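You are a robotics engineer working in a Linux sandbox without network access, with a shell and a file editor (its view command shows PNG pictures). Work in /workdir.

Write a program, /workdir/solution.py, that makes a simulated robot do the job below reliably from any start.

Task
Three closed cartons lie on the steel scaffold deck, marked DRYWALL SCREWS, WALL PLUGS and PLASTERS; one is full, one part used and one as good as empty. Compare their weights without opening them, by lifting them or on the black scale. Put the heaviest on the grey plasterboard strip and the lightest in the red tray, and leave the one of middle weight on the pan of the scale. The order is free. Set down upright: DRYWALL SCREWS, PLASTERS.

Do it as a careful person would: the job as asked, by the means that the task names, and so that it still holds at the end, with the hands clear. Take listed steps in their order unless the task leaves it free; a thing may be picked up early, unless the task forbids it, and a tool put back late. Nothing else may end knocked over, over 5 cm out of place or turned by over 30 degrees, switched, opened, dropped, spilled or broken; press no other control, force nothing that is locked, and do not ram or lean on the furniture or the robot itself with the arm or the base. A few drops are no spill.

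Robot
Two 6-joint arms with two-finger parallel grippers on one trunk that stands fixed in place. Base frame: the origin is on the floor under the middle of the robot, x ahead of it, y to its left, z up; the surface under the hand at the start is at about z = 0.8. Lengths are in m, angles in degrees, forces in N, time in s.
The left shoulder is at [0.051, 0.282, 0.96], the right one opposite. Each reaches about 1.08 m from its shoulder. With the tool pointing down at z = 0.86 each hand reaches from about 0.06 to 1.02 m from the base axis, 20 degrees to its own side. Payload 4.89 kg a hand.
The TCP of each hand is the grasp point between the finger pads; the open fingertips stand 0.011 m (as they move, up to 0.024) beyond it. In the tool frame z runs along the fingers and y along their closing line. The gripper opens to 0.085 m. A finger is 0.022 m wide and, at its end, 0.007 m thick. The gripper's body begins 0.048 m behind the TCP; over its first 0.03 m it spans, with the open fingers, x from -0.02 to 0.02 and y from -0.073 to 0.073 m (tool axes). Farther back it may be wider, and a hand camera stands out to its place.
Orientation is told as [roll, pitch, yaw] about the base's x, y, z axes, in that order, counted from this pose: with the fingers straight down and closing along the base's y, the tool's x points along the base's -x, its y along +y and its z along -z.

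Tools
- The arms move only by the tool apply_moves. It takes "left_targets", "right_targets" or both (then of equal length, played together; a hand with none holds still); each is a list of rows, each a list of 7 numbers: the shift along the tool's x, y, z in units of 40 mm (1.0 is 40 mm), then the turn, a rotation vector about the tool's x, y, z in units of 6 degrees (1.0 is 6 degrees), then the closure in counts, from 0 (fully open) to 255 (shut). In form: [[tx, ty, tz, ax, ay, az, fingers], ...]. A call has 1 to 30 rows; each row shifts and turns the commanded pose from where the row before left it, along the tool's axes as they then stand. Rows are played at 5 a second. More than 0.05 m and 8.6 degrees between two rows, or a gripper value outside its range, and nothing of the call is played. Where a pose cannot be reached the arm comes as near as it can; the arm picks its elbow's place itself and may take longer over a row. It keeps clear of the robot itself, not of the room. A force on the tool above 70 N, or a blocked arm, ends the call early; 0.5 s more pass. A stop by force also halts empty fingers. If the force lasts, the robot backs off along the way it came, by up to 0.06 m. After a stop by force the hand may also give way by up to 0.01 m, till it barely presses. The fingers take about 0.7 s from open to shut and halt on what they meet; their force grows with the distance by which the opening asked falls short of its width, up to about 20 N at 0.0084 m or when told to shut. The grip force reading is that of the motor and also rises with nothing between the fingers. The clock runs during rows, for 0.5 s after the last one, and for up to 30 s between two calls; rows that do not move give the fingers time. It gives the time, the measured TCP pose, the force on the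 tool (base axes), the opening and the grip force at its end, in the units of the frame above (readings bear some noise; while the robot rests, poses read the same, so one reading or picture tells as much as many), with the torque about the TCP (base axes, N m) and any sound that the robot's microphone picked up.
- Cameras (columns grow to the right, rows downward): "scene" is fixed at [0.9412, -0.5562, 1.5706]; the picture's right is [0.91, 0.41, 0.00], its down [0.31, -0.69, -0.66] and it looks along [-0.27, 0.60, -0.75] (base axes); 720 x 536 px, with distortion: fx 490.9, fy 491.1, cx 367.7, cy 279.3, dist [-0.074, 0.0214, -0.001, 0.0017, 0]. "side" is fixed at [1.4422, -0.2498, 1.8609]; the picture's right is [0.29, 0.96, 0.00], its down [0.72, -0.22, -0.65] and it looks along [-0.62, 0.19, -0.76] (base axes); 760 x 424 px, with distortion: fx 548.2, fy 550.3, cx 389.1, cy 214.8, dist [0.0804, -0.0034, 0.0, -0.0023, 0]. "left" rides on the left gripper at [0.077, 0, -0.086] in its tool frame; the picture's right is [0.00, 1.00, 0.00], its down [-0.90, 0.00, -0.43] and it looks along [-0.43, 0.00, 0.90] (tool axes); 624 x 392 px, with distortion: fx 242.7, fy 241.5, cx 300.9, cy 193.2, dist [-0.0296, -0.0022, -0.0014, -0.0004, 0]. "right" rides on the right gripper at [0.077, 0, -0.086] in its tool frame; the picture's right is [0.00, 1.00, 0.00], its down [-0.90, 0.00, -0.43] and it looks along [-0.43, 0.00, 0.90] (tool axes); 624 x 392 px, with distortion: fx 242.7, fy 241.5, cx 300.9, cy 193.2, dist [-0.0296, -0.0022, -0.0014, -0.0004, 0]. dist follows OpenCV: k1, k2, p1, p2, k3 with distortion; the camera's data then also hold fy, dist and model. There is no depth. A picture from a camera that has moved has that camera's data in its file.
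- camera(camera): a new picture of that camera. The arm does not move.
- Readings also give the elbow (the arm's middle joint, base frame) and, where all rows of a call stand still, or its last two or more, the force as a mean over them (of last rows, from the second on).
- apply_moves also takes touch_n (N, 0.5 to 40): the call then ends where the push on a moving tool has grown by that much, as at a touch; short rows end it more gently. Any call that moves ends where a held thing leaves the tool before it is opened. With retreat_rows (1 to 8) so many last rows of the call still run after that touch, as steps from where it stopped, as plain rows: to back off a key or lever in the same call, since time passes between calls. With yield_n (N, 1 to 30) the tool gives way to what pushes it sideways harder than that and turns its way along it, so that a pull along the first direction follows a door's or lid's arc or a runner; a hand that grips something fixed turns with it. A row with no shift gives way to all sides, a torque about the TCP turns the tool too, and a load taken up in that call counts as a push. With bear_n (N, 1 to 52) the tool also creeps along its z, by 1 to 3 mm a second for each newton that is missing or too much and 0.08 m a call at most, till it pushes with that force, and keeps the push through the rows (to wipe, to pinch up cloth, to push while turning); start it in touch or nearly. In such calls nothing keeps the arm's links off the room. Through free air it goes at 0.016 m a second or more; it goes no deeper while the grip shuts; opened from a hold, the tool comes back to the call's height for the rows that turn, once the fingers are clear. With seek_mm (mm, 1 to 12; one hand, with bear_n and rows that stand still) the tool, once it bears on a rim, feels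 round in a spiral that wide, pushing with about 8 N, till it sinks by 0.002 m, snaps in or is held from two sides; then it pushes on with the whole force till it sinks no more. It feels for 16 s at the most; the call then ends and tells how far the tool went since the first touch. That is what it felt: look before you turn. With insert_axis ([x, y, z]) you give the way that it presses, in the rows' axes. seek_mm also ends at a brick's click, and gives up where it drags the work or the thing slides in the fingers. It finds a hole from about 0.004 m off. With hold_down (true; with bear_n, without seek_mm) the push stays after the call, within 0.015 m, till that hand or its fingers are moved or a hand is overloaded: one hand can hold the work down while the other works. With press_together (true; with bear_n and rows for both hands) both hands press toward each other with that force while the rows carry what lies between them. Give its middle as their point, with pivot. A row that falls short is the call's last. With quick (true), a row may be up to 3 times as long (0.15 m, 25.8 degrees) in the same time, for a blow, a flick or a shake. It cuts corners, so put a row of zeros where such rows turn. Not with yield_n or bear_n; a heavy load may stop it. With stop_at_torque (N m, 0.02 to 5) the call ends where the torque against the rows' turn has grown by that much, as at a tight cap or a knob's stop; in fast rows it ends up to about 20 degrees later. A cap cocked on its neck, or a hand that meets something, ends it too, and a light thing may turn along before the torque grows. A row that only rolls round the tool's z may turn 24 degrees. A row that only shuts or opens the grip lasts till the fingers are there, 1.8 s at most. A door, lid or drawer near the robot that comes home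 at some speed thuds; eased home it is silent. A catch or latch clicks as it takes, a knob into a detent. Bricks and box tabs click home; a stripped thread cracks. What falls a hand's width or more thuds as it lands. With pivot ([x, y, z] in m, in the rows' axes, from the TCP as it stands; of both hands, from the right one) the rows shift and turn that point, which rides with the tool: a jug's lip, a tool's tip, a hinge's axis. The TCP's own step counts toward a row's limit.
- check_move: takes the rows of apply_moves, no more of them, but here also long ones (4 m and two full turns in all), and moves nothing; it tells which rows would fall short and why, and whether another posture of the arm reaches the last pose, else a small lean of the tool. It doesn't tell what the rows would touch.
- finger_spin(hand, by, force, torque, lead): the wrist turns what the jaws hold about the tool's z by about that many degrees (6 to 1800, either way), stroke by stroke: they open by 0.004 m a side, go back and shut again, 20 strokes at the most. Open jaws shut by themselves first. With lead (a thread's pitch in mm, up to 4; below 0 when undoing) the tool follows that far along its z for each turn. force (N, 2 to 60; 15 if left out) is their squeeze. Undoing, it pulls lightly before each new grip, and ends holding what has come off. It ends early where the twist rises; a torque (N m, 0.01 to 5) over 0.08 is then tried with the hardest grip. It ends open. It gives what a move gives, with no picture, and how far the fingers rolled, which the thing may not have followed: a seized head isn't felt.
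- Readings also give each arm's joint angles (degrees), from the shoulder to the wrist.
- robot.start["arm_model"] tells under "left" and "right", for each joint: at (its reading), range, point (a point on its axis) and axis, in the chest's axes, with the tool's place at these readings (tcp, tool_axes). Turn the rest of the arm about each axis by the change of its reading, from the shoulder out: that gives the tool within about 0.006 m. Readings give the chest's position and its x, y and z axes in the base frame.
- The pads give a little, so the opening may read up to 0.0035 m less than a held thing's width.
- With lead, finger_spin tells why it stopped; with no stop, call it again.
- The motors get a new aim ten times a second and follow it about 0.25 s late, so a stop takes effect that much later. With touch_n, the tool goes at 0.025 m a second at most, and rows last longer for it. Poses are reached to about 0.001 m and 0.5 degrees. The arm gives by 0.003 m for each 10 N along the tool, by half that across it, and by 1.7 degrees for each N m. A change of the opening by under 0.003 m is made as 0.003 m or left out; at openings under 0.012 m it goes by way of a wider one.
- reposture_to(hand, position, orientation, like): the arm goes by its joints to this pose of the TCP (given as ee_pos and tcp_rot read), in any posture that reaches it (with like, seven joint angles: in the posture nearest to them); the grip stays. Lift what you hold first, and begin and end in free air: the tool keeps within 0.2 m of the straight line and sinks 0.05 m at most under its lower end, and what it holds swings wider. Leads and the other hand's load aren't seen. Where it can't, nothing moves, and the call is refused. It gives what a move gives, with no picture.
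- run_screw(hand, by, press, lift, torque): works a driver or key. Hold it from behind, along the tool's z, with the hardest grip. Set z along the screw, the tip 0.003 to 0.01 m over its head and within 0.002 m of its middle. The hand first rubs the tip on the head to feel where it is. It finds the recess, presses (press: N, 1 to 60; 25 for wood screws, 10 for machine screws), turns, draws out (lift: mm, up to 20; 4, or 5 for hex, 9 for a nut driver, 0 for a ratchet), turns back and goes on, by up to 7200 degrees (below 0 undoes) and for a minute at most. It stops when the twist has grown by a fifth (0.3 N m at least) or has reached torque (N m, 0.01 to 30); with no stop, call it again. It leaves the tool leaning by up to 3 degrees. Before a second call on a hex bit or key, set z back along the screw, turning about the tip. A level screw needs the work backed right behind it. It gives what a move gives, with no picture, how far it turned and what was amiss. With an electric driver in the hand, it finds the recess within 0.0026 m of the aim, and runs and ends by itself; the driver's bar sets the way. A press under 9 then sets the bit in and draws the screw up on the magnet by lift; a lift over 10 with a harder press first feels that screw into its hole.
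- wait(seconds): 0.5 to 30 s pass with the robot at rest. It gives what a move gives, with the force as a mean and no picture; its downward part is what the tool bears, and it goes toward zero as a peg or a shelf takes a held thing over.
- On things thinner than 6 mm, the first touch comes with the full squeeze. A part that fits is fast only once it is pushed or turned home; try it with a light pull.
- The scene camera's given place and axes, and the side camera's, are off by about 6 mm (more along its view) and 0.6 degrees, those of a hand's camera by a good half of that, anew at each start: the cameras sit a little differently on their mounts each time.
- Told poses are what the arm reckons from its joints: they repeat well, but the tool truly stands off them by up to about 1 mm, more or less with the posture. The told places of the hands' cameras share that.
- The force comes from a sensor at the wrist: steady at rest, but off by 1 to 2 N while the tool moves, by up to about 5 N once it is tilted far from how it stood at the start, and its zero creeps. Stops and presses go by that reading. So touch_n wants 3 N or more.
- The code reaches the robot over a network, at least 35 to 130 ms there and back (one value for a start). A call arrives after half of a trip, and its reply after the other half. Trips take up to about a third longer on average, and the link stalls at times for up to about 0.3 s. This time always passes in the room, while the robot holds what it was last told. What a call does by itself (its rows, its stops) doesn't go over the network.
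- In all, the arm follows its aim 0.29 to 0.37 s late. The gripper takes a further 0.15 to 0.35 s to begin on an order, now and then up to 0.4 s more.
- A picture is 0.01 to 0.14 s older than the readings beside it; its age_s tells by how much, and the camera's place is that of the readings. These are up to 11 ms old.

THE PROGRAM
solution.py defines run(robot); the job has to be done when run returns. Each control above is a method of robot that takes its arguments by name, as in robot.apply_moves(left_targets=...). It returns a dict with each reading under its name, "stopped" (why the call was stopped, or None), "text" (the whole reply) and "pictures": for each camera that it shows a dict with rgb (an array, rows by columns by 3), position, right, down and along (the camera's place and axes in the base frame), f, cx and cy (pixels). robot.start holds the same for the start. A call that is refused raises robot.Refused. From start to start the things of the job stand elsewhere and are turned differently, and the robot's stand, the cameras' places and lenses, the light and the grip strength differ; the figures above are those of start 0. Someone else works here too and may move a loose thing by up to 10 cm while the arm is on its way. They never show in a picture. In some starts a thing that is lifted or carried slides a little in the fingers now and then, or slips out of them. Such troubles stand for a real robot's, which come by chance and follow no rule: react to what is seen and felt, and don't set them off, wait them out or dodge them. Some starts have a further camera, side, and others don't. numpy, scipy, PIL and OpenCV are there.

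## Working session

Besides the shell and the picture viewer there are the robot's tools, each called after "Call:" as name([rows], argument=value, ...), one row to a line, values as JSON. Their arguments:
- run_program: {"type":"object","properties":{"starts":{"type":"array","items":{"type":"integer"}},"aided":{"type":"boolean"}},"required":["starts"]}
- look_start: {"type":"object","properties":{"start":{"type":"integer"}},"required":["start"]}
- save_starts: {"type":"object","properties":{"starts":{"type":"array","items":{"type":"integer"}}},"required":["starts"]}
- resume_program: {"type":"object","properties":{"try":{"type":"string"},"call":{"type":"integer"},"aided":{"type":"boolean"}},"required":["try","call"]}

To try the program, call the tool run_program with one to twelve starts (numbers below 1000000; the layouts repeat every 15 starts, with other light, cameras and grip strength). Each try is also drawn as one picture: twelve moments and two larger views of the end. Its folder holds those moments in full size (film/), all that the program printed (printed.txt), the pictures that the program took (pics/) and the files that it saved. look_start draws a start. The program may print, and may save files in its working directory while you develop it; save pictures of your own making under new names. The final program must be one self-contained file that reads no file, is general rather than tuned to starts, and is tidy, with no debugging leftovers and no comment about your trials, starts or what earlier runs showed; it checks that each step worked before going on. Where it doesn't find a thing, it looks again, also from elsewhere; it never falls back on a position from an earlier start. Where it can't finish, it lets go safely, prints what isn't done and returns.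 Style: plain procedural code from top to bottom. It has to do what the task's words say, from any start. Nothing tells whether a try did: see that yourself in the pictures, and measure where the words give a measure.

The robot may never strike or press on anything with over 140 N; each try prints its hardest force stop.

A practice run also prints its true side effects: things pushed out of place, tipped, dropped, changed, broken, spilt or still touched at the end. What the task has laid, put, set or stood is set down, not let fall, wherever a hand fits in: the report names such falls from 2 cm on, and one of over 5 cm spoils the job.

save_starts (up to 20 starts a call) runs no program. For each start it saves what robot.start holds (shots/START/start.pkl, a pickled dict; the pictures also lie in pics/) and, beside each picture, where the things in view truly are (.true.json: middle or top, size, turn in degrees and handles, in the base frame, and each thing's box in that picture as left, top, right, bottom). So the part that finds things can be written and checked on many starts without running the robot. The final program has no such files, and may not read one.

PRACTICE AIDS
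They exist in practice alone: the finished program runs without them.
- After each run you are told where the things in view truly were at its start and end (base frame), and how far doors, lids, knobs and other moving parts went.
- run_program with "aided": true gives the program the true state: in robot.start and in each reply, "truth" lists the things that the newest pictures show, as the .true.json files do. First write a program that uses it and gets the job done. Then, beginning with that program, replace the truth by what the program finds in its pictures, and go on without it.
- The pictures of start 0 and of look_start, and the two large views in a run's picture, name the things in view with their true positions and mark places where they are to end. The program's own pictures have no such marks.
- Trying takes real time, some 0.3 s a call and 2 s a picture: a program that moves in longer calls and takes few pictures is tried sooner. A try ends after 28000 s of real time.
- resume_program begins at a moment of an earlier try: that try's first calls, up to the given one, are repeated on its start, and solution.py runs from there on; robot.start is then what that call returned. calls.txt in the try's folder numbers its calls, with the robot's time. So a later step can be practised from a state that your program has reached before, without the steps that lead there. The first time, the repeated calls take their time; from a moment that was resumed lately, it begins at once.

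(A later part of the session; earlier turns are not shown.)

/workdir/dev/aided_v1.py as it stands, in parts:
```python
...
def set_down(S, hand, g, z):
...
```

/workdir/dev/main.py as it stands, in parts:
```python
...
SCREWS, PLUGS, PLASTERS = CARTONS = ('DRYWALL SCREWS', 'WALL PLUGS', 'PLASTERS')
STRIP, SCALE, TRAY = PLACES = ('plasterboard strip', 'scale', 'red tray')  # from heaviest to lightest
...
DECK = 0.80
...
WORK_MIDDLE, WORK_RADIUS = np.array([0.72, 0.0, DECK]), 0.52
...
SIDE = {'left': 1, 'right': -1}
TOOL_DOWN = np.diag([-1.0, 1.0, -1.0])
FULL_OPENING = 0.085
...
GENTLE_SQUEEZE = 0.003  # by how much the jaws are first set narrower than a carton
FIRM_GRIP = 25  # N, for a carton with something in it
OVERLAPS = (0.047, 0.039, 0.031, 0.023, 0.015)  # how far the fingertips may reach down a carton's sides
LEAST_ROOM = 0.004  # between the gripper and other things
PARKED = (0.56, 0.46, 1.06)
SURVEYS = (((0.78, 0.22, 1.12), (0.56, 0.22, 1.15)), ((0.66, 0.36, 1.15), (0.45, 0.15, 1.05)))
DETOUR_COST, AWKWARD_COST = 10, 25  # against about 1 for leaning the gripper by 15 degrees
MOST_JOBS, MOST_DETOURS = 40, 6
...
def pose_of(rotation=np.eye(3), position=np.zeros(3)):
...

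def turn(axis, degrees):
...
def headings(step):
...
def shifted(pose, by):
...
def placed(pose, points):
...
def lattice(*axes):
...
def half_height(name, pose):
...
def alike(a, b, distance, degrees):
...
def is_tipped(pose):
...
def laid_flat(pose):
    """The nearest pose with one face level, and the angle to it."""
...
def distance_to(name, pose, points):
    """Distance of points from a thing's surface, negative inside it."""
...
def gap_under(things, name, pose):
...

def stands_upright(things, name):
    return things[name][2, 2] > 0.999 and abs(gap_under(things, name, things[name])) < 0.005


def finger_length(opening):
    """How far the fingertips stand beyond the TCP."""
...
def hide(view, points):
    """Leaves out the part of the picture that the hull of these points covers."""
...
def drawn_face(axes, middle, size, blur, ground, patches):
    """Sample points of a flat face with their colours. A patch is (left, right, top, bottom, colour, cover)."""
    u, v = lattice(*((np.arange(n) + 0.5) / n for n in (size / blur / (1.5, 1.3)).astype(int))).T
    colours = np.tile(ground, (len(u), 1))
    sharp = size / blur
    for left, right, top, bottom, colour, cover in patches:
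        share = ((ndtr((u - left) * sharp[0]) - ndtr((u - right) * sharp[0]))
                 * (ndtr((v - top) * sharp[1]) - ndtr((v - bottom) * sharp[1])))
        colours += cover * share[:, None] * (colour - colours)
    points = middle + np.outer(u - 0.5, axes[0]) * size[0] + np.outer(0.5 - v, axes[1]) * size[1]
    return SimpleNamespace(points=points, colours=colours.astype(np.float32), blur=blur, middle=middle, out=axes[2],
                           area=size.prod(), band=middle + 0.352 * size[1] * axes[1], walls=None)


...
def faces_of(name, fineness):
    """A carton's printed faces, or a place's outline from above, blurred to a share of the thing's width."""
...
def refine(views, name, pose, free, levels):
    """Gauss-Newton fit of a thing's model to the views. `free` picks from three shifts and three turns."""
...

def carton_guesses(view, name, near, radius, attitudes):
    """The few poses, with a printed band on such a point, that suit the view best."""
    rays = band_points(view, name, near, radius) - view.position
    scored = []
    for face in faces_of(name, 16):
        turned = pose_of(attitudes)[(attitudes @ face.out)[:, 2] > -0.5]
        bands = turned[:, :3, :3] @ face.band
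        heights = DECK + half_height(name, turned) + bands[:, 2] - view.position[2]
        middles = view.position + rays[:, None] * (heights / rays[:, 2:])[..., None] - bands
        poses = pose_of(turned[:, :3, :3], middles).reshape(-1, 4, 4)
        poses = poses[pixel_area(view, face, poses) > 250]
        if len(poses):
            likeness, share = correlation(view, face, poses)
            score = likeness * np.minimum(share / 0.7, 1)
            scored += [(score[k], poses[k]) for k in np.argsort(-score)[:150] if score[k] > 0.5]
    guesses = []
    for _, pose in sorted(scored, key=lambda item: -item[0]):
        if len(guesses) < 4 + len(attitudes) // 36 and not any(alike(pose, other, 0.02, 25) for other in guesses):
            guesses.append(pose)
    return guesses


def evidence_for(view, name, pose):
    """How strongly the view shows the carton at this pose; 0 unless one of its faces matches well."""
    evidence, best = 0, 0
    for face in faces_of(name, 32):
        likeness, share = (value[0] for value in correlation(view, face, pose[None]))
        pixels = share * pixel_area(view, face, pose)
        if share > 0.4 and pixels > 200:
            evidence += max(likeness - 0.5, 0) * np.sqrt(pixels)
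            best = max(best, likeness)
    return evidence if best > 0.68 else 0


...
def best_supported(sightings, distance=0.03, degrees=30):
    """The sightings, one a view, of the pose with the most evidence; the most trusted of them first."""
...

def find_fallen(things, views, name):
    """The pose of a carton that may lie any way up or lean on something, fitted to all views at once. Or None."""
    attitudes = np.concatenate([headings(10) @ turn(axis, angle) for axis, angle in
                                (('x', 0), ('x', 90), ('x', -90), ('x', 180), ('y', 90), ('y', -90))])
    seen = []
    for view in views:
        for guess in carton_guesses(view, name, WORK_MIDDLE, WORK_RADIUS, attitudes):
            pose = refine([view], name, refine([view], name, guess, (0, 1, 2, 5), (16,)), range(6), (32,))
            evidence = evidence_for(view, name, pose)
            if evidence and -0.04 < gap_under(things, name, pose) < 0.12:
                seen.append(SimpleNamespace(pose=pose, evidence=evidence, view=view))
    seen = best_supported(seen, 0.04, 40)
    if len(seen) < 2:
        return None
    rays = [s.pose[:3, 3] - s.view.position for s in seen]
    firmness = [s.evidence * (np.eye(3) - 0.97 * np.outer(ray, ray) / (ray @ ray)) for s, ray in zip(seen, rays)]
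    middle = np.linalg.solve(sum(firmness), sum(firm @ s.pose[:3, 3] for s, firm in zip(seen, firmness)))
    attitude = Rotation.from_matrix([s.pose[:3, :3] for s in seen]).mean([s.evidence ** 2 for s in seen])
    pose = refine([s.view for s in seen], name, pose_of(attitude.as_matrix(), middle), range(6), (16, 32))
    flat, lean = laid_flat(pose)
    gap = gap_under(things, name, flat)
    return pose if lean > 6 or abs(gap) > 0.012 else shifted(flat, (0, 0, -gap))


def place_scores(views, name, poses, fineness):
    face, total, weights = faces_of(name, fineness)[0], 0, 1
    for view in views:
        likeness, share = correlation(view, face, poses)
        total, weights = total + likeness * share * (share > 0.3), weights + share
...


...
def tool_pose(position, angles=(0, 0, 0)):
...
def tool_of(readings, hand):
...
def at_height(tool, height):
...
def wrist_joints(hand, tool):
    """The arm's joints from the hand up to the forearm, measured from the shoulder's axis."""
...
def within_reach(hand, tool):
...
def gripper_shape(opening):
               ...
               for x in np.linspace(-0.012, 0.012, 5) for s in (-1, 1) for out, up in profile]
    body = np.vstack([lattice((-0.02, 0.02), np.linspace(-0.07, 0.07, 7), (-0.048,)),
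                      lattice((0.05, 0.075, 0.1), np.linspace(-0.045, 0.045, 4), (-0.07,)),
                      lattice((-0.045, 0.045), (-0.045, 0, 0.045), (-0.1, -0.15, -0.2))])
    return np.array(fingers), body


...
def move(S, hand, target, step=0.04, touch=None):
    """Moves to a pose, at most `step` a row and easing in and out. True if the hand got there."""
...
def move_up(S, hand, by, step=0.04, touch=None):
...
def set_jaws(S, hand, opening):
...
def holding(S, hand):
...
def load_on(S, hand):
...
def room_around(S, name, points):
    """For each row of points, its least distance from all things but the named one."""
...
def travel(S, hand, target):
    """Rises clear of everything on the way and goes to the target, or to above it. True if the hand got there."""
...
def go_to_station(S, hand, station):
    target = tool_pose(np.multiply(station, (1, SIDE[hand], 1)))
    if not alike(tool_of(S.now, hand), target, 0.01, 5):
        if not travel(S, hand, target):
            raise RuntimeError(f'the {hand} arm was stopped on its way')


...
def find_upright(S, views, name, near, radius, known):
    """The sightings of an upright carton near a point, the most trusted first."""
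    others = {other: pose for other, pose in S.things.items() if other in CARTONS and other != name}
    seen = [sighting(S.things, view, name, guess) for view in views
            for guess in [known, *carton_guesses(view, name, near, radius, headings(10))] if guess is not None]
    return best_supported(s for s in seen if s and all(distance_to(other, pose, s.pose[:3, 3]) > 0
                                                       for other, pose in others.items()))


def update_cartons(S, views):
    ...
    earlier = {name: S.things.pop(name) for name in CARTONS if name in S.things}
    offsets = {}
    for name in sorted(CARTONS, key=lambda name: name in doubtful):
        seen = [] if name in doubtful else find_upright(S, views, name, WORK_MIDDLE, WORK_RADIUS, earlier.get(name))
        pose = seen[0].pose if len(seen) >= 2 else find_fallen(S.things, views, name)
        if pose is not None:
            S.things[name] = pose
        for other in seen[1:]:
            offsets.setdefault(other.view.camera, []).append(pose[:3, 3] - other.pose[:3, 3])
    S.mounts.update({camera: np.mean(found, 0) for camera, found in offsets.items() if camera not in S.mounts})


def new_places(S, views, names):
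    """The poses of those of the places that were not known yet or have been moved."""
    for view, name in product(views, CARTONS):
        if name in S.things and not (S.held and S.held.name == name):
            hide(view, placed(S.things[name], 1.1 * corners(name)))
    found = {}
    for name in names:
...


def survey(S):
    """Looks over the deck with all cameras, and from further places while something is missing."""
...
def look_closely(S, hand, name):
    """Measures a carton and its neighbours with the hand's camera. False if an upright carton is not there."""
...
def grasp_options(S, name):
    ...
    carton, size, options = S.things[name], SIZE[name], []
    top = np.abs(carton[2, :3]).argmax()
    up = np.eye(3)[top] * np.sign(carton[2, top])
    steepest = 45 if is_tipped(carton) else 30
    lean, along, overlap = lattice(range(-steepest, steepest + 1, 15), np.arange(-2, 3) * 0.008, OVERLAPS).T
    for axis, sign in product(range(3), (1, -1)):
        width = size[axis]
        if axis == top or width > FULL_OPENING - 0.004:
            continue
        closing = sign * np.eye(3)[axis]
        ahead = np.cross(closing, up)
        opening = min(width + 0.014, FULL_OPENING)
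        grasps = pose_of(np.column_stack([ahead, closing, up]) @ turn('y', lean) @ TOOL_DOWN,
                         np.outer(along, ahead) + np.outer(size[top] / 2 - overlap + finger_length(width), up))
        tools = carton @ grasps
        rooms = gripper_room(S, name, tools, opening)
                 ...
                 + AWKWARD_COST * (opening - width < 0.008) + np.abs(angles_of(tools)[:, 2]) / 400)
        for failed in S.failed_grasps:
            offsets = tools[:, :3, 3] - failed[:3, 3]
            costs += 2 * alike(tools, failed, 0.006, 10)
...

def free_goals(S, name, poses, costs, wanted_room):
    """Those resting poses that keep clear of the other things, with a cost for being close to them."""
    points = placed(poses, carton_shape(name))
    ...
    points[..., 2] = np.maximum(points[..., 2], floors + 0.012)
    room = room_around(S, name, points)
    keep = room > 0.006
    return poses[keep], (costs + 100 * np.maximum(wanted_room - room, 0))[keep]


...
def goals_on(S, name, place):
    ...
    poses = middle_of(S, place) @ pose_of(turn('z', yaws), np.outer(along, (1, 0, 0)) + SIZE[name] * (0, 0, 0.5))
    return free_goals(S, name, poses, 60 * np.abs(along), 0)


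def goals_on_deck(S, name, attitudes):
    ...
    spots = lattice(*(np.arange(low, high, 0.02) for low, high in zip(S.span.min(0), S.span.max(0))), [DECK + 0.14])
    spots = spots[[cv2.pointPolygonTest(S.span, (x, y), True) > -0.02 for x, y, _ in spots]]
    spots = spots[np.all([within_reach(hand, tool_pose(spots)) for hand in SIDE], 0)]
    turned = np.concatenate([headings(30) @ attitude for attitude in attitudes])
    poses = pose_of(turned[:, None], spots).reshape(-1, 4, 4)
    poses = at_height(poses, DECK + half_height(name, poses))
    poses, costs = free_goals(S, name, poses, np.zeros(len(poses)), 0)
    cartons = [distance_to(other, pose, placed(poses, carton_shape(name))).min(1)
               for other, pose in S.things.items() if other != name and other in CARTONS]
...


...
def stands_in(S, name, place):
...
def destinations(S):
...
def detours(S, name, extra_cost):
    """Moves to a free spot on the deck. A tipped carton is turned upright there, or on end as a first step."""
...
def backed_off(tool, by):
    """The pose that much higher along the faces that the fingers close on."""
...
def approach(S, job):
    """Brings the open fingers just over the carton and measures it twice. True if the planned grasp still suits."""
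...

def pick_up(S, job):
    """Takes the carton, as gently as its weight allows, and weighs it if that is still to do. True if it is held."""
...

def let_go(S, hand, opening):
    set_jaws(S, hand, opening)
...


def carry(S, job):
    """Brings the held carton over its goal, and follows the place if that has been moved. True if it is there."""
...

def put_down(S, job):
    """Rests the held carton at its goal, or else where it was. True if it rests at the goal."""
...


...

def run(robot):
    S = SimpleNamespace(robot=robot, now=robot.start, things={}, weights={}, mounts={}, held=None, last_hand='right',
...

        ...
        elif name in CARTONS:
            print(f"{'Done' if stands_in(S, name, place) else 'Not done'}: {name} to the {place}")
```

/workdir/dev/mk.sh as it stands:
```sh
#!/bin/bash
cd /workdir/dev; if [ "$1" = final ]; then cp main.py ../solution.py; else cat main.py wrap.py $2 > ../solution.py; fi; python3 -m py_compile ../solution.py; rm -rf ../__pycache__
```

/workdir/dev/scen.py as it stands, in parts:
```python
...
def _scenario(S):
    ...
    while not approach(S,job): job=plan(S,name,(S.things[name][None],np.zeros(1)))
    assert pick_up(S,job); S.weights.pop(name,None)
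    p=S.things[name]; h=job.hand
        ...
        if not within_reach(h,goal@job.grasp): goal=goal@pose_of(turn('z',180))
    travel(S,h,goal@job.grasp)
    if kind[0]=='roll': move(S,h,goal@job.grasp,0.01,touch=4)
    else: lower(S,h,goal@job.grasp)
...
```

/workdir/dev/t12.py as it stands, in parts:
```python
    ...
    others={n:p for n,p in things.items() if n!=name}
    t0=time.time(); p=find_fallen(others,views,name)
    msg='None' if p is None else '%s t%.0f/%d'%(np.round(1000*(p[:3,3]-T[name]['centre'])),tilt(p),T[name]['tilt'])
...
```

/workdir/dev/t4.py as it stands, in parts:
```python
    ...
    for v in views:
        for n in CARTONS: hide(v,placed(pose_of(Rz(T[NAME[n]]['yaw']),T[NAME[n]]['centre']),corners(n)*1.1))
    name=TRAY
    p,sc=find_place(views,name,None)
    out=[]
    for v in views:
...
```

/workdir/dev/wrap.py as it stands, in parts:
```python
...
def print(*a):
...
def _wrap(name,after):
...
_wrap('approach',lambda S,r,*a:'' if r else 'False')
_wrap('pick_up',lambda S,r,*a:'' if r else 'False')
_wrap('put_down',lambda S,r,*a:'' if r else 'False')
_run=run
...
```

```bash
cd /workdir/dev; python - <<'E'
s=open('main.py').read()
def rep(a,b):
    global s
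    assert s.count(a)==1,(s.count(a),a)
    s=s.replace(a,b)

# --- finding fallen cartons
rep('''def evidence_for(view, name, pose):
    """How strongly the view shows the carton at this pose; 0 unless one of its faces matches well."""''',
'''def evidence_for(view, name, pose, least_likeness=0.68):
    """How strongly the view shows the carton at this pose; 0 unless one of its faces matches well."""''')
rep("return evidence if best > 0.68 else 0","return evidence if best > least_likeness else 0")
a=s.index('def find_fallen('); b=s.index('def place_scores(')
s=s[:a]+'''def joint_fit(name, sightings):
    """The pose, free in all ways, that suits the views of these sightings together."""
    rays = [s.pose[:3, 3] - s.view.position for s in sightings]
    firmness = [s.evidence * (np.eye(3) - 0.97 * np.outer(ray, ray) / (ray @ ray)) for s, ray in zip(sightings, rays)]
    middle = np.linalg.solve(sum(firmness), sum(firm @ s.pose[:3, 3] for s, firm in zip(sightings, firmness)))
    attitude = Rotation.from_matrix([s.pose[:3, :3] for s in sightings]).mean([s.evidence ** 2 for s in sightings])
    return refine([s.view for s in sightings], name, pose_of(attitude.as_matrix(), middle), range(6), (16, 32))


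def find_fallen(things, views, name):
    """The pose of a carton that may lie any way up or lean on something, or None."""
    attitudes = np.concatenate([headings(10) @ turn(axis, angle) for axis, angle in
                                (('x', 0), ('x', 90), ('x', -90), ('x', 180), ('y', 90), ('y', -90))])
    seen = []
    for view in views:
        for guess in carton_guesses(view, name, WORK_MIDDLE, WORK_RADIUS, attitudes):
            pose = refine([view], name, refine([view], name, guess, (0, 1, 2, 5), (16,)), range(6), (32,))
            evidence = evidence_for(view, name, pose)
            if evidence and -0.04 < gap_under(things, name, pose) < 0.12 and is_vacant(things, name, pose):
                seen.append(SimpleNamespace(pose=pose, evidence=evidence, view=view))
    while seen:
        group = best_supported(seen, 0.04, 40)
        seen = [s for s in seen if not any(s is member for member in group)]
        pose = joint_fit(name, group)
        if len(group) > 1 and any(evidence_for(view, name, pose, 0.78) > 6 for view in views):
            flat, lean = laid_flat(pose)
            gap = gap_under(things, name, flat)
            return pose if lean > 6 or abs(gap) > 0.012 else shifted(flat, (0, 0, -gap))
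    return None


'''+s[b:]
rep('''def stands_upright(things, name):''','''def is_vacant(things, name, pose):
    """Whether no other carton is in this place."""
    return all(distance_to(other, things[other], pose[:3, 3]) > 0.005
               for other in CARTONS if other in things and other != name)


def stands_upright(things, name):''')
rep('''    others = {other: pose for other, pose in S.things.items() if other in CARTONS and other != name}
''','')
rep('''    return best_supported(s for s in seen if s and all(distance_to(other, pose, s.pose[:3, 3]) > 0
                                                       for other, pose in others.items()))''',
'''    return best_supported(s for s in seen if s and is_vacant(S.things, name, s.pose))''')
a=s.index('    offsets = {}\n'); b=s.index('def new_places(')
s=s[:a]+'''    offsets = {}
    for name in CARTONS:
        seen = [] if name in doubtful else find_upright(S, views, name, WORK_MIDDLE, WORK_RADIUS, earlier.get(name))
        if len(seen) > 1:
            S.things[name] = seen[0].pose
            for other in seen[1:]:
                offsets.setdefault(other.view.camera, []).append(seen[0].pose[:3, 3] - other.pose[:3, 3])
    S.mounts.update({camera: np.mean(found, 0) for camera, found in offsets.items() if camera not in S.mounts})
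    for name in sorted(CARTONS, key=lambda name: name not in S.things):
        pose = S.things[name] if name in S.things else find_fallen(S.things, views, name)
        if pose is not None:
            S.things[name] = pose
            for view in views:
                hide_bands(view, name, pose)


'''+s[b:]
rep('''def carton_guesses(''','''def hide_bands(view, name, pose):
    """Leaves a carton's bands of ink out of the view, so that they are not taken for another's."""
    for face in faces_of(name, 16):
        if (view.position - placed(pose, face.middle[None])[0]) @ pose[:3, :3] @ face.out > 0:
            hide(view, placed(pose, face.points[(face.points - face.middle) @ face.up > 0]))


def carton_guesses(''')
rep('''                           area=size.prod(), band=middle + 0.352 * size[1] * axes[1], walls=None)''',
'''                           up=axes[1], area=size.prod(), band=middle + 0.352 * size[1] * axes[1], walls=None)''')

# --- grasps
rep('''    body = np.vstack([lattice((-0.02, 0.02), np.linspace(-0.07, 0.07, 7), (-0.048,)),
''','''    body = np.vstack([lattice((-0.02, 0.02), np.linspace(-0.07, 0.07, 7), (-0.048,)),
                      lattice(np.linspace(-0.012, 0.012, 5), (-0.02, 0.02), (-0.043,)),
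''')
rep('''    top = np.abs(carton[2, :3]).argmax()
    up = np.eye(3)[top] * np.sign(carton[2, top])
    steepest = 45 if is_tipped(carton) else 30
    lean, along, overlap = lattice(range(-steepest, steepest + 1, 15), np.arange(-2, 3) * 0.008, OVERLAPS).T
    for axis, sign in product(range(3), (1, -1)):
        width = size[axis]
        if axis == top or width > FULL_OPENING - 0.004:
            continue
        closing = sign * np.eye(3)[axis]
        ahead = np.cross(closing, up)
        opening = min(width + 0.014, FULL_OPENING)
        grasps = pose_of(np.column_stack([ahead, closing, up]) @ turn('y', lean) @ TOOL_DOWN,
                         np.outer(along, ahead) + np.outer(size[top] / 2 - overlap + finger_length(width), up))
''','''    faces = np.vstack([np.eye(3), -np.eye(3)])
    steepest, least_rise = (45, -0.2) if is_tipped(carton) else (30, 0.7)
    lean, along, overlap = lattice(range(-steepest, steepest + 1, 15), np.arange(-2, 3) * 0.008, OVERLAPS).T
    for up, closing in product(faces[faces @ carton[2, :3] >= least_rise], faces):
        width, height = np.abs([closing, up]) @ size
        if closing @ up or width > FULL_OPENING - 0.004:
            continue
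        ahead = np.cross(closing, up)
        opening = min(width + 0.014, FULL_OPENING)
        grasps = pose_of(np.column_stack([ahead, closing, up]) @ turn('y', lean) @ TOOL_DOWN,
                         np.outer(along, ahead) + np.outer(height / 2 - overlap + finger_length(width), up))
''')
rep('''        for failed in S.failed_grasps:
''','''        if is_tipped(carton):  # held far from its middle, it would swing in the fingers when turned
            costs += 300 * np.maximum(np.linalg.norm(grasps[:, :3, 3], axis=1) - 0.03, 0)
        for failed in S.failed_grasps:
''')
rep('''    spots = spots[[cv2.pointPolygonTest(S.span, (x, y), True) > -0.02 for x, y, _ in spots]]
    spots = spots[np.all([within_reach(hand, tool_pose(spots)) for hand in SIDE], 0)]
    turned = np.concatenate([headings(30) @ attitude for attitude in attitudes])
    poses = pose_of(turned[:, None], spots).reshape(-1, 4, 4)
    poses = at_height(poses, DECK + half_height(name, poses))
    poses, costs = free_goals(S, name, poses, np.zeros(len(poses)), 0)
''','''    inside = np.array([cv2.pointPolygonTest(S.span, (x, y), True) for x, y, _ in spots])
    keep = np.all([inside > -0.02] + [within_reach(hand, tool_pose(spots)) for hand in SIDE], 0)
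    turned = np.concatenate([headings(30) @ attitude for attitude in attitudes])
    poses = pose_of(turned[:, None], spots[keep]).reshape(-1, 4, 4)
    poses = at_height(poses, DECK + half_height(name, poses))
    poses, costs = free_goals(S, name, poses, np.tile(20 * np.maximum(0.07 - inside[keep], 0), len(turned)))
''')
rep('''def free_goals(S, name, poses, costs, wanted_room):
    """Those resting poses that keep clear of the other things, with a cost for being close to them."""''',
'''def free_goals(S, name, poses, costs):
    """Those resting poses that keep clear of the other things, with their costs."""''')
rep('''    room = room_around(S, name, points)
    keep = room > 0.006
    return poses[keep], (costs + 100 * np.maximum(wanted_room - room, 0))[keep]
''','''    keep = room_around(S, name, points) > 0.006
    return poses[keep], costs[keep]
''')
rep("free_goals(S, name, poses, 60 * np.abs(along), 0)","free_goals(S, name, poses, 60 * np.abs(along))")

# --- weighing and lowering
a=s.index('def pick_up('); b=s.index('def let_go(')
s=s[:a]+'''def take_hold(S, job):
    """Closes the fingers gently on the carton. True if they have it."""
    hand = job.hand
    tool = S.things[job.name] @ job.grasp
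    move(S, hand, backed_off(tool, tool_of(S.now, hand)[2, 3] - tool[2, 3]), 0.01)
    move(S, hand, tool, 0.003, touch=5)
    if not alike(tool_of(S.now, hand), tool, 0.005, 3):
        S.failed_grasps += [tool, tool_of(S.now, hand)]
        return False
    job.empty_load = load_on(S, hand)
    set_jaws(S, hand, job.width - GENTLE_SQUEEZE)
    if not holding(S, hand) or abs(S.now[hand + '_width'] - job.width) > 0.005:
        S.failed_grasps.append(tool)
        return False
    S.held = job
    return True


def lift_and_weigh(S, job):
    """Lifts the carton, gripping no harder than its weight needs. True if it hangs freely, so the weight is good."""
    hand = job.hand
    move_up(S, hand, 0.005, 0.005)
    first_feel = load_on(S, hand) - job.empty_load
    if max(first_feel, S.weights.get(job.name, 0)) > 2:
        force, squeeze = S.now[hand + '_grasp_force'], S.now[hand + '_width'] - S.opening[hand]
        further = np.clip(0.001 + squeeze * (FIRM_GRIP / max(force, 1) - 1), 0.003, 0.009)
        set_jaws(S, hand, S.opening[hand] - further)
    # The short move down shows that nothing bears the carton, and leaves the sensor lagging as in the empty reading.
    hangs = move_up(S, hand, 0.028, 0.01) and move_up(S, hand, -0.007, 0.004, touch=3.5)
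    weight = load_on(S, hand) - job.empty_load
    if not (hangs and holding(S, hand) and weight > first_feel / 2 - 1.5):
        return False
    S.weights[job.name] = weight
    return True


def lower(S, hand, target):
    """Lowers the held carton until it rests, expecting that with the tool at the target. Gives how much higher."""
    def height():
        return tool_of(S.now, hand)[2, 3] - target[2, 3]
    if holding(S, hand) and height() > 0.017:
        move(S, hand, shifted(target, (0, 0, 0.015)), 0.005, touch=3.5)
    before = np.inf
    while holding(S, hand) and 0.006 < height() < before - 0.003:  # a slide in the fingers also feels like a touch
        before = height()
        move(S, hand, shifted(target, (0, 0, -0.03)), 0.002, touch=3.5)
    return height()


'''+s[b:]
a=s.index('def put_down('); b=s.index('def run(')
s=s[:a]+'''def set_down(S, job):
    """Carries the carton to its goal and rests it there. True if it rests at about the right height."""
    return carry(S, job) and -0.01 < lower(S, job.hand, job.goal @ job.grasp) < 0.03 and holding(S, job.hand)


def put_back(S, job):
    """Rests the held carton where it was. True if it rests at about the right height."""
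    hand, target = job.hand, S.things[job.name] @ job.grasp
    if holding(S, hand) and not alike(at_height(tool_of(S.now, hand), target[2, 3]), target, 0.005, 3):
        if not travel(S, hand, target):
            target = at_height(tool_of(S.now, hand), DECK + 0.04)
    return -0.01 < lower(S, hand, target) < 0.03 and holding(S, hand)


def do_job(S, job):
    """Takes and weighs a carton, brings it to its goal or else puts it back, and checks that it stands there."""
    name, rests = job.name, False
    if not approach(S, job):
        return
    if take_hold(S, job):
        weighed = lift_and_weigh(S, job)
        if weighed and (job.is_detour or job.place and job.place == destinations(S)[name]) and set_down(S, job):
            S.things[name], rests = job.goal, True
            S.unsettled.discard(name)
            S.detours[name] += job.is_detour
        else:
            rests = put_back(S, job) and name not in S.unsettled
        if not rests:
            S.unsettled.add(name)
    let_go(S, job.hand, job.opening)
    if not (rests and stands_upright(S.things, name) and look_closely(S, job.hand, name)):
        survey(S)


'''+s[b:]
rep('''            print(f"{'Done' if stands_in(S, name, place) else 'Not done'}: {name} to the {place}")''',
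'''            outcome = 'Done' if stands_in(S, name, place) else 'Not done'
            print(f'{outcome}: {name} ({max(S.weights[name], 0):.1f} N) to the {place}')''')
open('main.py','w').write(s)

w=open('wrap.py').read()
w=w.replace("_wrap('pick_up',lambda S,r,*a:'' if r else 'False')\n_wrap('put_down',lambda S,r,*a:'' if r else 'False')",
"_wrap('take_hold',lambda S,r,*a:'' if r else 'False')\n_wrap('set_down',lambda S,r,*a:'' if r else 'False')\n_wrap('put_back',lambda S,r,*a:'' if r else 'False')\n_wrap('lift_and_weigh',lambda S,r,j:'%s weighs %.1f'%(j.name[:6],S.weights[j.name]) if r else 'False')")
open('wrap.py','w').write(w)
c=open('scen.py').read().replace("assert pick_up(S,job); S.weights.pop(name,None)","assert take_hold(S,job) and lift_and_weigh(S,job); S.weights.pop(name,None)")
open('scen.py','w').write(c)
t=open('t12.py').read().replace("    t0=time.time(); p=find","    for n in CARTONS:\n        if n!=name:\n            for v in views: hide_bands(v,n,things[n])\n    t0=time.time(); p=find")
open('t12.py','w').write(t)
E
(python t12.py 0 > o0.txt & python t12.py 1 > o1.txt; wait); sort o0.txt o1.txt
```

```text
start39 2 PLASTE [ 1. -0.  0.] t0/0 [17, 17, 14, 12, 26, 14] le:0.92/1319 ri:0.60/376,0.62/605 le:0.86/581 ri:0.44/256,0.48/502 sc:0.61/1258,0.22/1200 si:0.67/284,0.65/390 12s
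start39 3 PLASTE [ 2. -1.  0.] t90/90 [18, 11, 9, 27, 7, 8] le:0.90/1675 ri:0.58/452 le:0.82/739 ri:0.45/315 sc:0.40/706,0.53/2057 si:0.63/383 11s
start39 4 PLASTE [ 2. -1.  0.] t90/90 [17, 11, 9, 27, 6, 8] le:0.89/1552 ri:0.66/498 le:0.84/664 ri:0.46/272 sc:0.38/666,0.54/1977 si:0.64/407 10s
start39 5 PLASTE [ 0. -1.  0.] t90/90 [9, 5, 14, 4, 7] le: ri:0.82/625 le:0.72/467 ri:0.63/249 sc:0.73/721,0.55/521 si:0.82/422 9s
start41 1 DRYWAL [-1. -1.  0.] t0/0 [31, 24, 23, 22, 17] ri:0.95/1830,0.77/594 le:0.91/1159,0.64/1001 ri:0.95/2799,0.42/852 le:0.91/1795,0.71/1199 sc:0.90/2318 si:0.88/1260,0.31/547 13s
start45 1 PLASTE None [5]  11s
start45 2 PLASTE None [4]  11s
start45 4 PLASTE [6. 3. 2.] t89/90 [6, 6] ri: le:-0.22/466 ri:0.80/413 le: sc:-0.24/496 si: 10s
start50 1 DRYWAL [ 1. -1.  1.] t90/90 [24, 23, 27, 17] ri:0.66/400 le: ri:0.93/2500 le:0.94/2873 sc:0.89/1843 si:0.80/1280,0.92/1263 13s
start50 10 DRYWAL None [5]  13s
start50 12 DRYWAL None [3]  13s
start50 3 DRYWAL [ 1. -1.  0.] t90/90 [14, 18, 14] le: ri: le:0.56/872 ri:0.83/1563 sc:0.86/2411 si:0.86/1330 15s
start50 5 DRYWAL [ 2. -2.  0.] t180/180 [13, 17] le:0.72/777 ri: le: ri:0.82/1348 sc:0.85/2242 si: 16s
start50 6 DRYWAL [ 1. -1.  0.] t90/90 [14, 17, 14] le:0.62/370 ri:0.83/608 le:0.46/844 ri:0.83/1531 sc:0.86/2364 si:0.87/1354 14s
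start50 7 DRYWAL [ 1. -1.  0.] t90/90 [11, 18, 14] ri: le: ri:0.76/1512 le:0.63/952 sc:0.86/2412 si:0.86/1317 15s
start50 8 DRYWAL None [5]  15s
start50 9 DRYWAL None [5]  13s
start52 1 WALL P [0. 0. 0.] t0/0 [25, 21, 20, 8, 21, 16] ri:0.90/3795 le:0.87/355,0.69/982 ri:0.89/2353 le:0.74/899,0.57/722 sc:0.90/2042 si:0.70/553,0.65/701 4s
start52 2 WALL P [ 1.  0. -0.] t1/0 [22, 21, 20, 12] ri:0.94/1185,0.87/853 le:0.90/3052 ri:0.89/1023,0.84/812 le:0.79/1202 sc:0.94/1851,0.59/174 si:0.88/901,0.87/254 5s
start53 1 DRYWAL [ 0. -1. -1.] t11/11 [34, 23, 29] ri:0.95/2605 le:0.93/2087,0.81/1962 ri: le: sc:0.87/3891 si:0.77/751,0.74/1094 11s
start63 1 WALL P None [5]  3s
start63 2 WALL P None [6]  3s
```

```bash
cd /workdir/dev; python - <<'E'
s=open('main.py').read()
def rep(a,b):
    global s
    assert s.count(a)==1,(s.count(a),a)
    s=s.replace(a,b)
rep('''        pose = joint_fit(name, group)
        if len(group) > 1 and any(evidence_for(view, name, pose, 0.78) > 6 for view in views):
''','''        pose = joint_fit(name, group)
        if sum(evidence_for(view, name, pose, 0.78) > 5 for view in views) > 1:
''')
rep('''    """Leaves a carton's bands of ink out of the view, so that they are not taken for another's."""''',
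'''    """Leaves the upper part of a carton's print out of the view, so that it is not taken for another's."""''')
rep('''PARKED = (0.56, 0.46, 1.06)
SURVEYS = (((0.78, 0.22, 1.12), (0.56, 0.22, 1.15)), ((0.66, 0.36, 1.15), (0.45, 0.15, 1.05)))
''','''# Stations of the left hand as (x, y, z, yaw). A survey goes on to its later rounds while something is missing.
PARKED = (0.56, 0.46, 1.06, 0)
SURVEYS = (((0.78, 0.22, 1.12, 0), (0.56, 0.22, 1.15, 0)),
           ((0.45, 0.15, 1.05, 0), (0.62, 0.36, 1.05, -45), (0.84, 0.30, 1.03, -100)),
           ((0.84, 0.18, 1.02, 90), (0.70, 0.18, 1.00, 0), (0.58, 0.18, 1.02, 70), (0.60, 0.42, 1.15, 0)))
''')
rep('''    target = tool_pose(np.multiply(station, (1, SIDE[hand], 1)))
    if not alike(tool_of(S.now, hand), target, 0.01, 5):
        if not travel(S, hand, target):
            raise RuntimeError(f'the {hand} arm was stopped on its way')
''','''    x, y, z, yaw = station
    target = tool_pose((x, SIDE[hand] * y, z), (0, 0, SIDE[hand] * yaw))
    if not (alike(tool_of(S.now, hand), target, 0.01, 5) or travel(S, hand, target)):
        raise RuntimeError(f'the {hand} arm was stopped on its way')
''')
open('main.py','w').write(s)
c=open('scen.py').read()
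c=c.replace("""    travel(S,h,goal@job.grasp)
    if kind[0]=='roll':""","""    elif kind[0]=='tip':
        _,other,dx,dy,dz,roll=kind
        goal=pose_of(p[:3,:3]@turn('x',roll),S.things[other][:3,3]+(dx,dy,dz))
        if not within_reach(h,goal@job.grasp): goal=pose_of(p[:3,:3]@turn('x',-roll),goal[:3,3])
    travel(S,h,goal@job.grasp)
    if kind[0]!='on':""")
c+="""_SCEN.update({2:(PLASTERS,('tip',TRAY,0,0,0.05,50)),7:(PLUGS,('roll',56)),12:(PLASTERS,('tip',STRIP,-0.04,0.0,0.08,45))})
"""
open('scen.py','w').write(c)
E
python - <<'E'
import sys; sys.path.insert(0,'/workdir/dev')
from main import *
for r in SURVEYS:
    for x,y,z,a in r: print((x,y,z,a),within_reach('left',tool_pose((x,y,z),(0,0,a))),round(float(np.linalg.norm(wrist_joints('left',tool_pose((x,y,z),(0,0,a)))[2])),3))
E
python t5.py 2>&1 | grep -v "^layout" | tr '\n' ';' | sed 's/   */ /g' | cut -c1-3000; ./mk.sh dev scen.py
```

```text
(0.78, 0.22, 1.12, 0) True 0.752
(0.56, 0.22, 1.15, 0) True 0.604
(0.45, 0.15, 1.05, 0) True 0.486
(0.62, 0.36, 1.05, -45) True 0.557
(0.84, 0.3, 1.03, -100) True 0.746
(0.84, 0.18, 1.02, 90) True 0.767
(0.7, 0.18, 1.0, 0) True 0.636
(0.58, 0.18, 1.02, 70) True 0.548
(0.6, 0.42, 1.15, 0) True 0.605
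 DRYWAL right plaste cost 1.4 room 32 along 0 depth 30 lean -15 yaw 2->58 [0. 0.]; PLASTE right red tr cost 0.5 room 16 along 0 depth 25 lean 0 yaw -8->-0 [0. 0.]; WALL P left scale cost 0.9 room 15 along 0 depth 30 lean 0 yaw -90->-90 [0. 0.]; done [True, True, True] 0.3s; PLASTE right weigh cost 0.9 room 11 along 8 depth 17 lean 0 yaw 35->35 ; WALL P right weigh cost 1.2 room 8 along 0 depth 6 lean 0 yaw -3->-3 ; DRYWAL right plaste cost 1.4 room 18 along 0 depth 30 lean -15 yaw 0->58 [0. 0.]; WALL P left scale cost 0.7 room 15 along 0 depth 30 lean 0 yaw -3->0 [0. 0.]; PLASTE right red tr cost 0.9 room 16 along 0 depth 25 lean 0 yaw 35->0 [0. 0.]; done [True, True, True] 0.3s; PLASTE right weigh cost 1.2 room 10 along 0 depth 1 lean 0 yaw 15->15 ; DRYWAL right plaste cost 0.8 room 35 along 0 depth 30 lean 0 yaw -51->58 [0. 0.]; WALL P left scale cost 0.9 room 15 along 0 depth 30 lean 0 yaw 89->90 [0. 0.]; PLASTE right red tr cost 0.8 room 16 along 0 depth 25 lean 0 yaw 15->0 [0. 0.]; done [True, True, True] 0.4s; PLASTE right weigh cost 1.2 room 9 along 0 depth 1 lean 0 yaw -20->-20 ; DRYWAL right plaste cost 0.4 room 35 along 0 depth 30 lean 0 yaw 35->58 [0. 0.]; PLASTE right red tr cost 2.5 room 16 along 0 depth 25 lean 0 yaw -20->-0 [0. 0.]; WALL P left scale cost 0.7 room 15 along 0 depth 30 lean 0 yaw 1->0 [0. 0.]; done [True, True, True] 0.3s; DRYWAL right plaste cost 0.6 room 35 along 0 depth 30 lean 0 yaw 39->58 [0. 0.]; WALL P left scale cost 0.9 room 15 along 0 depth 30 lean 0 yaw 79->90 [0. 0.]; PLASTE right red tr cost 5.3 room 21 along 0 depth 17 lean -30 yaw 31->-0 [0. 0.]; done [True, True, True] 0.4s; DRYWAL right plaste cost 0.4 room 35 along 0 depth 30 lean 0 yaw 58->58 [0. 0.]; PLASTE right red tr cost 2.5 room 16 along 0 depth 25 lean 0 yaw 5->-0 [0.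 0.]; WALL P left scale cost 0.8 room 15 along 0 depth 30 lean 0 yaw -17->-0 [0. 0.]; done [True, True, True] 0.3s; DRYWAL right weigh cost 2.4 room 13 along -8 depth 30 lean 0 yaw -2->-2 ; PLASTE right red tr cost 2.6 room 16 along 0 depth 25 lean 0 yaw -88->-90 [0. 0.]; DRYWAL right plaste cost 0.4 room 35 along 0 depth 30 lean 0 yaw -2->58 [0. 0.]; WALL P left scale cost 0.8 room 15 along 0 depth 30 lean 0 yaw 19->0 [0. 0.]; done [True, True, True] 0.3s; PLASTE right weigh cost 1.2 room 9 along 0 depth 1 lean 0 yaw -17->-17 ; DRYWAL right plaste cost 1.6 room 29 along 0 depth 30 lean -15 yaw -40->58 [0. 0.]; PLASTE right red tr cost 0.5 room 16 along 0 depth 25 lean 0 yaw -17->0 [0. 0.]; WALL P left scale cost 0.7 room 15 along 0 depth 30 lean 0 yaw -1->0 [0. 0.]; done [True, True, True] 0.4s; PLASTE right weigh cost 1.2 room 11 along 16 depth 17 lean 0 yaw 9->9 ; DRYWAL right plaste cost 0.8 room 35 along 0 depth 30 lean 0 yaw -56->58 [0. 0.]; PLASTE right red tr cost 0.5 room 16 along 0 depth 25 lean 0 yaw 9->0 [0. 0.]; WALL P left scale cost 0.7 room 15 along 0 depth 30 lean 0 yaw 5->-0 [0. 0.]; done [True, True, True] 0.4s; DRYWAL left plaste cost 0.4 room 35 along 0 dept
```

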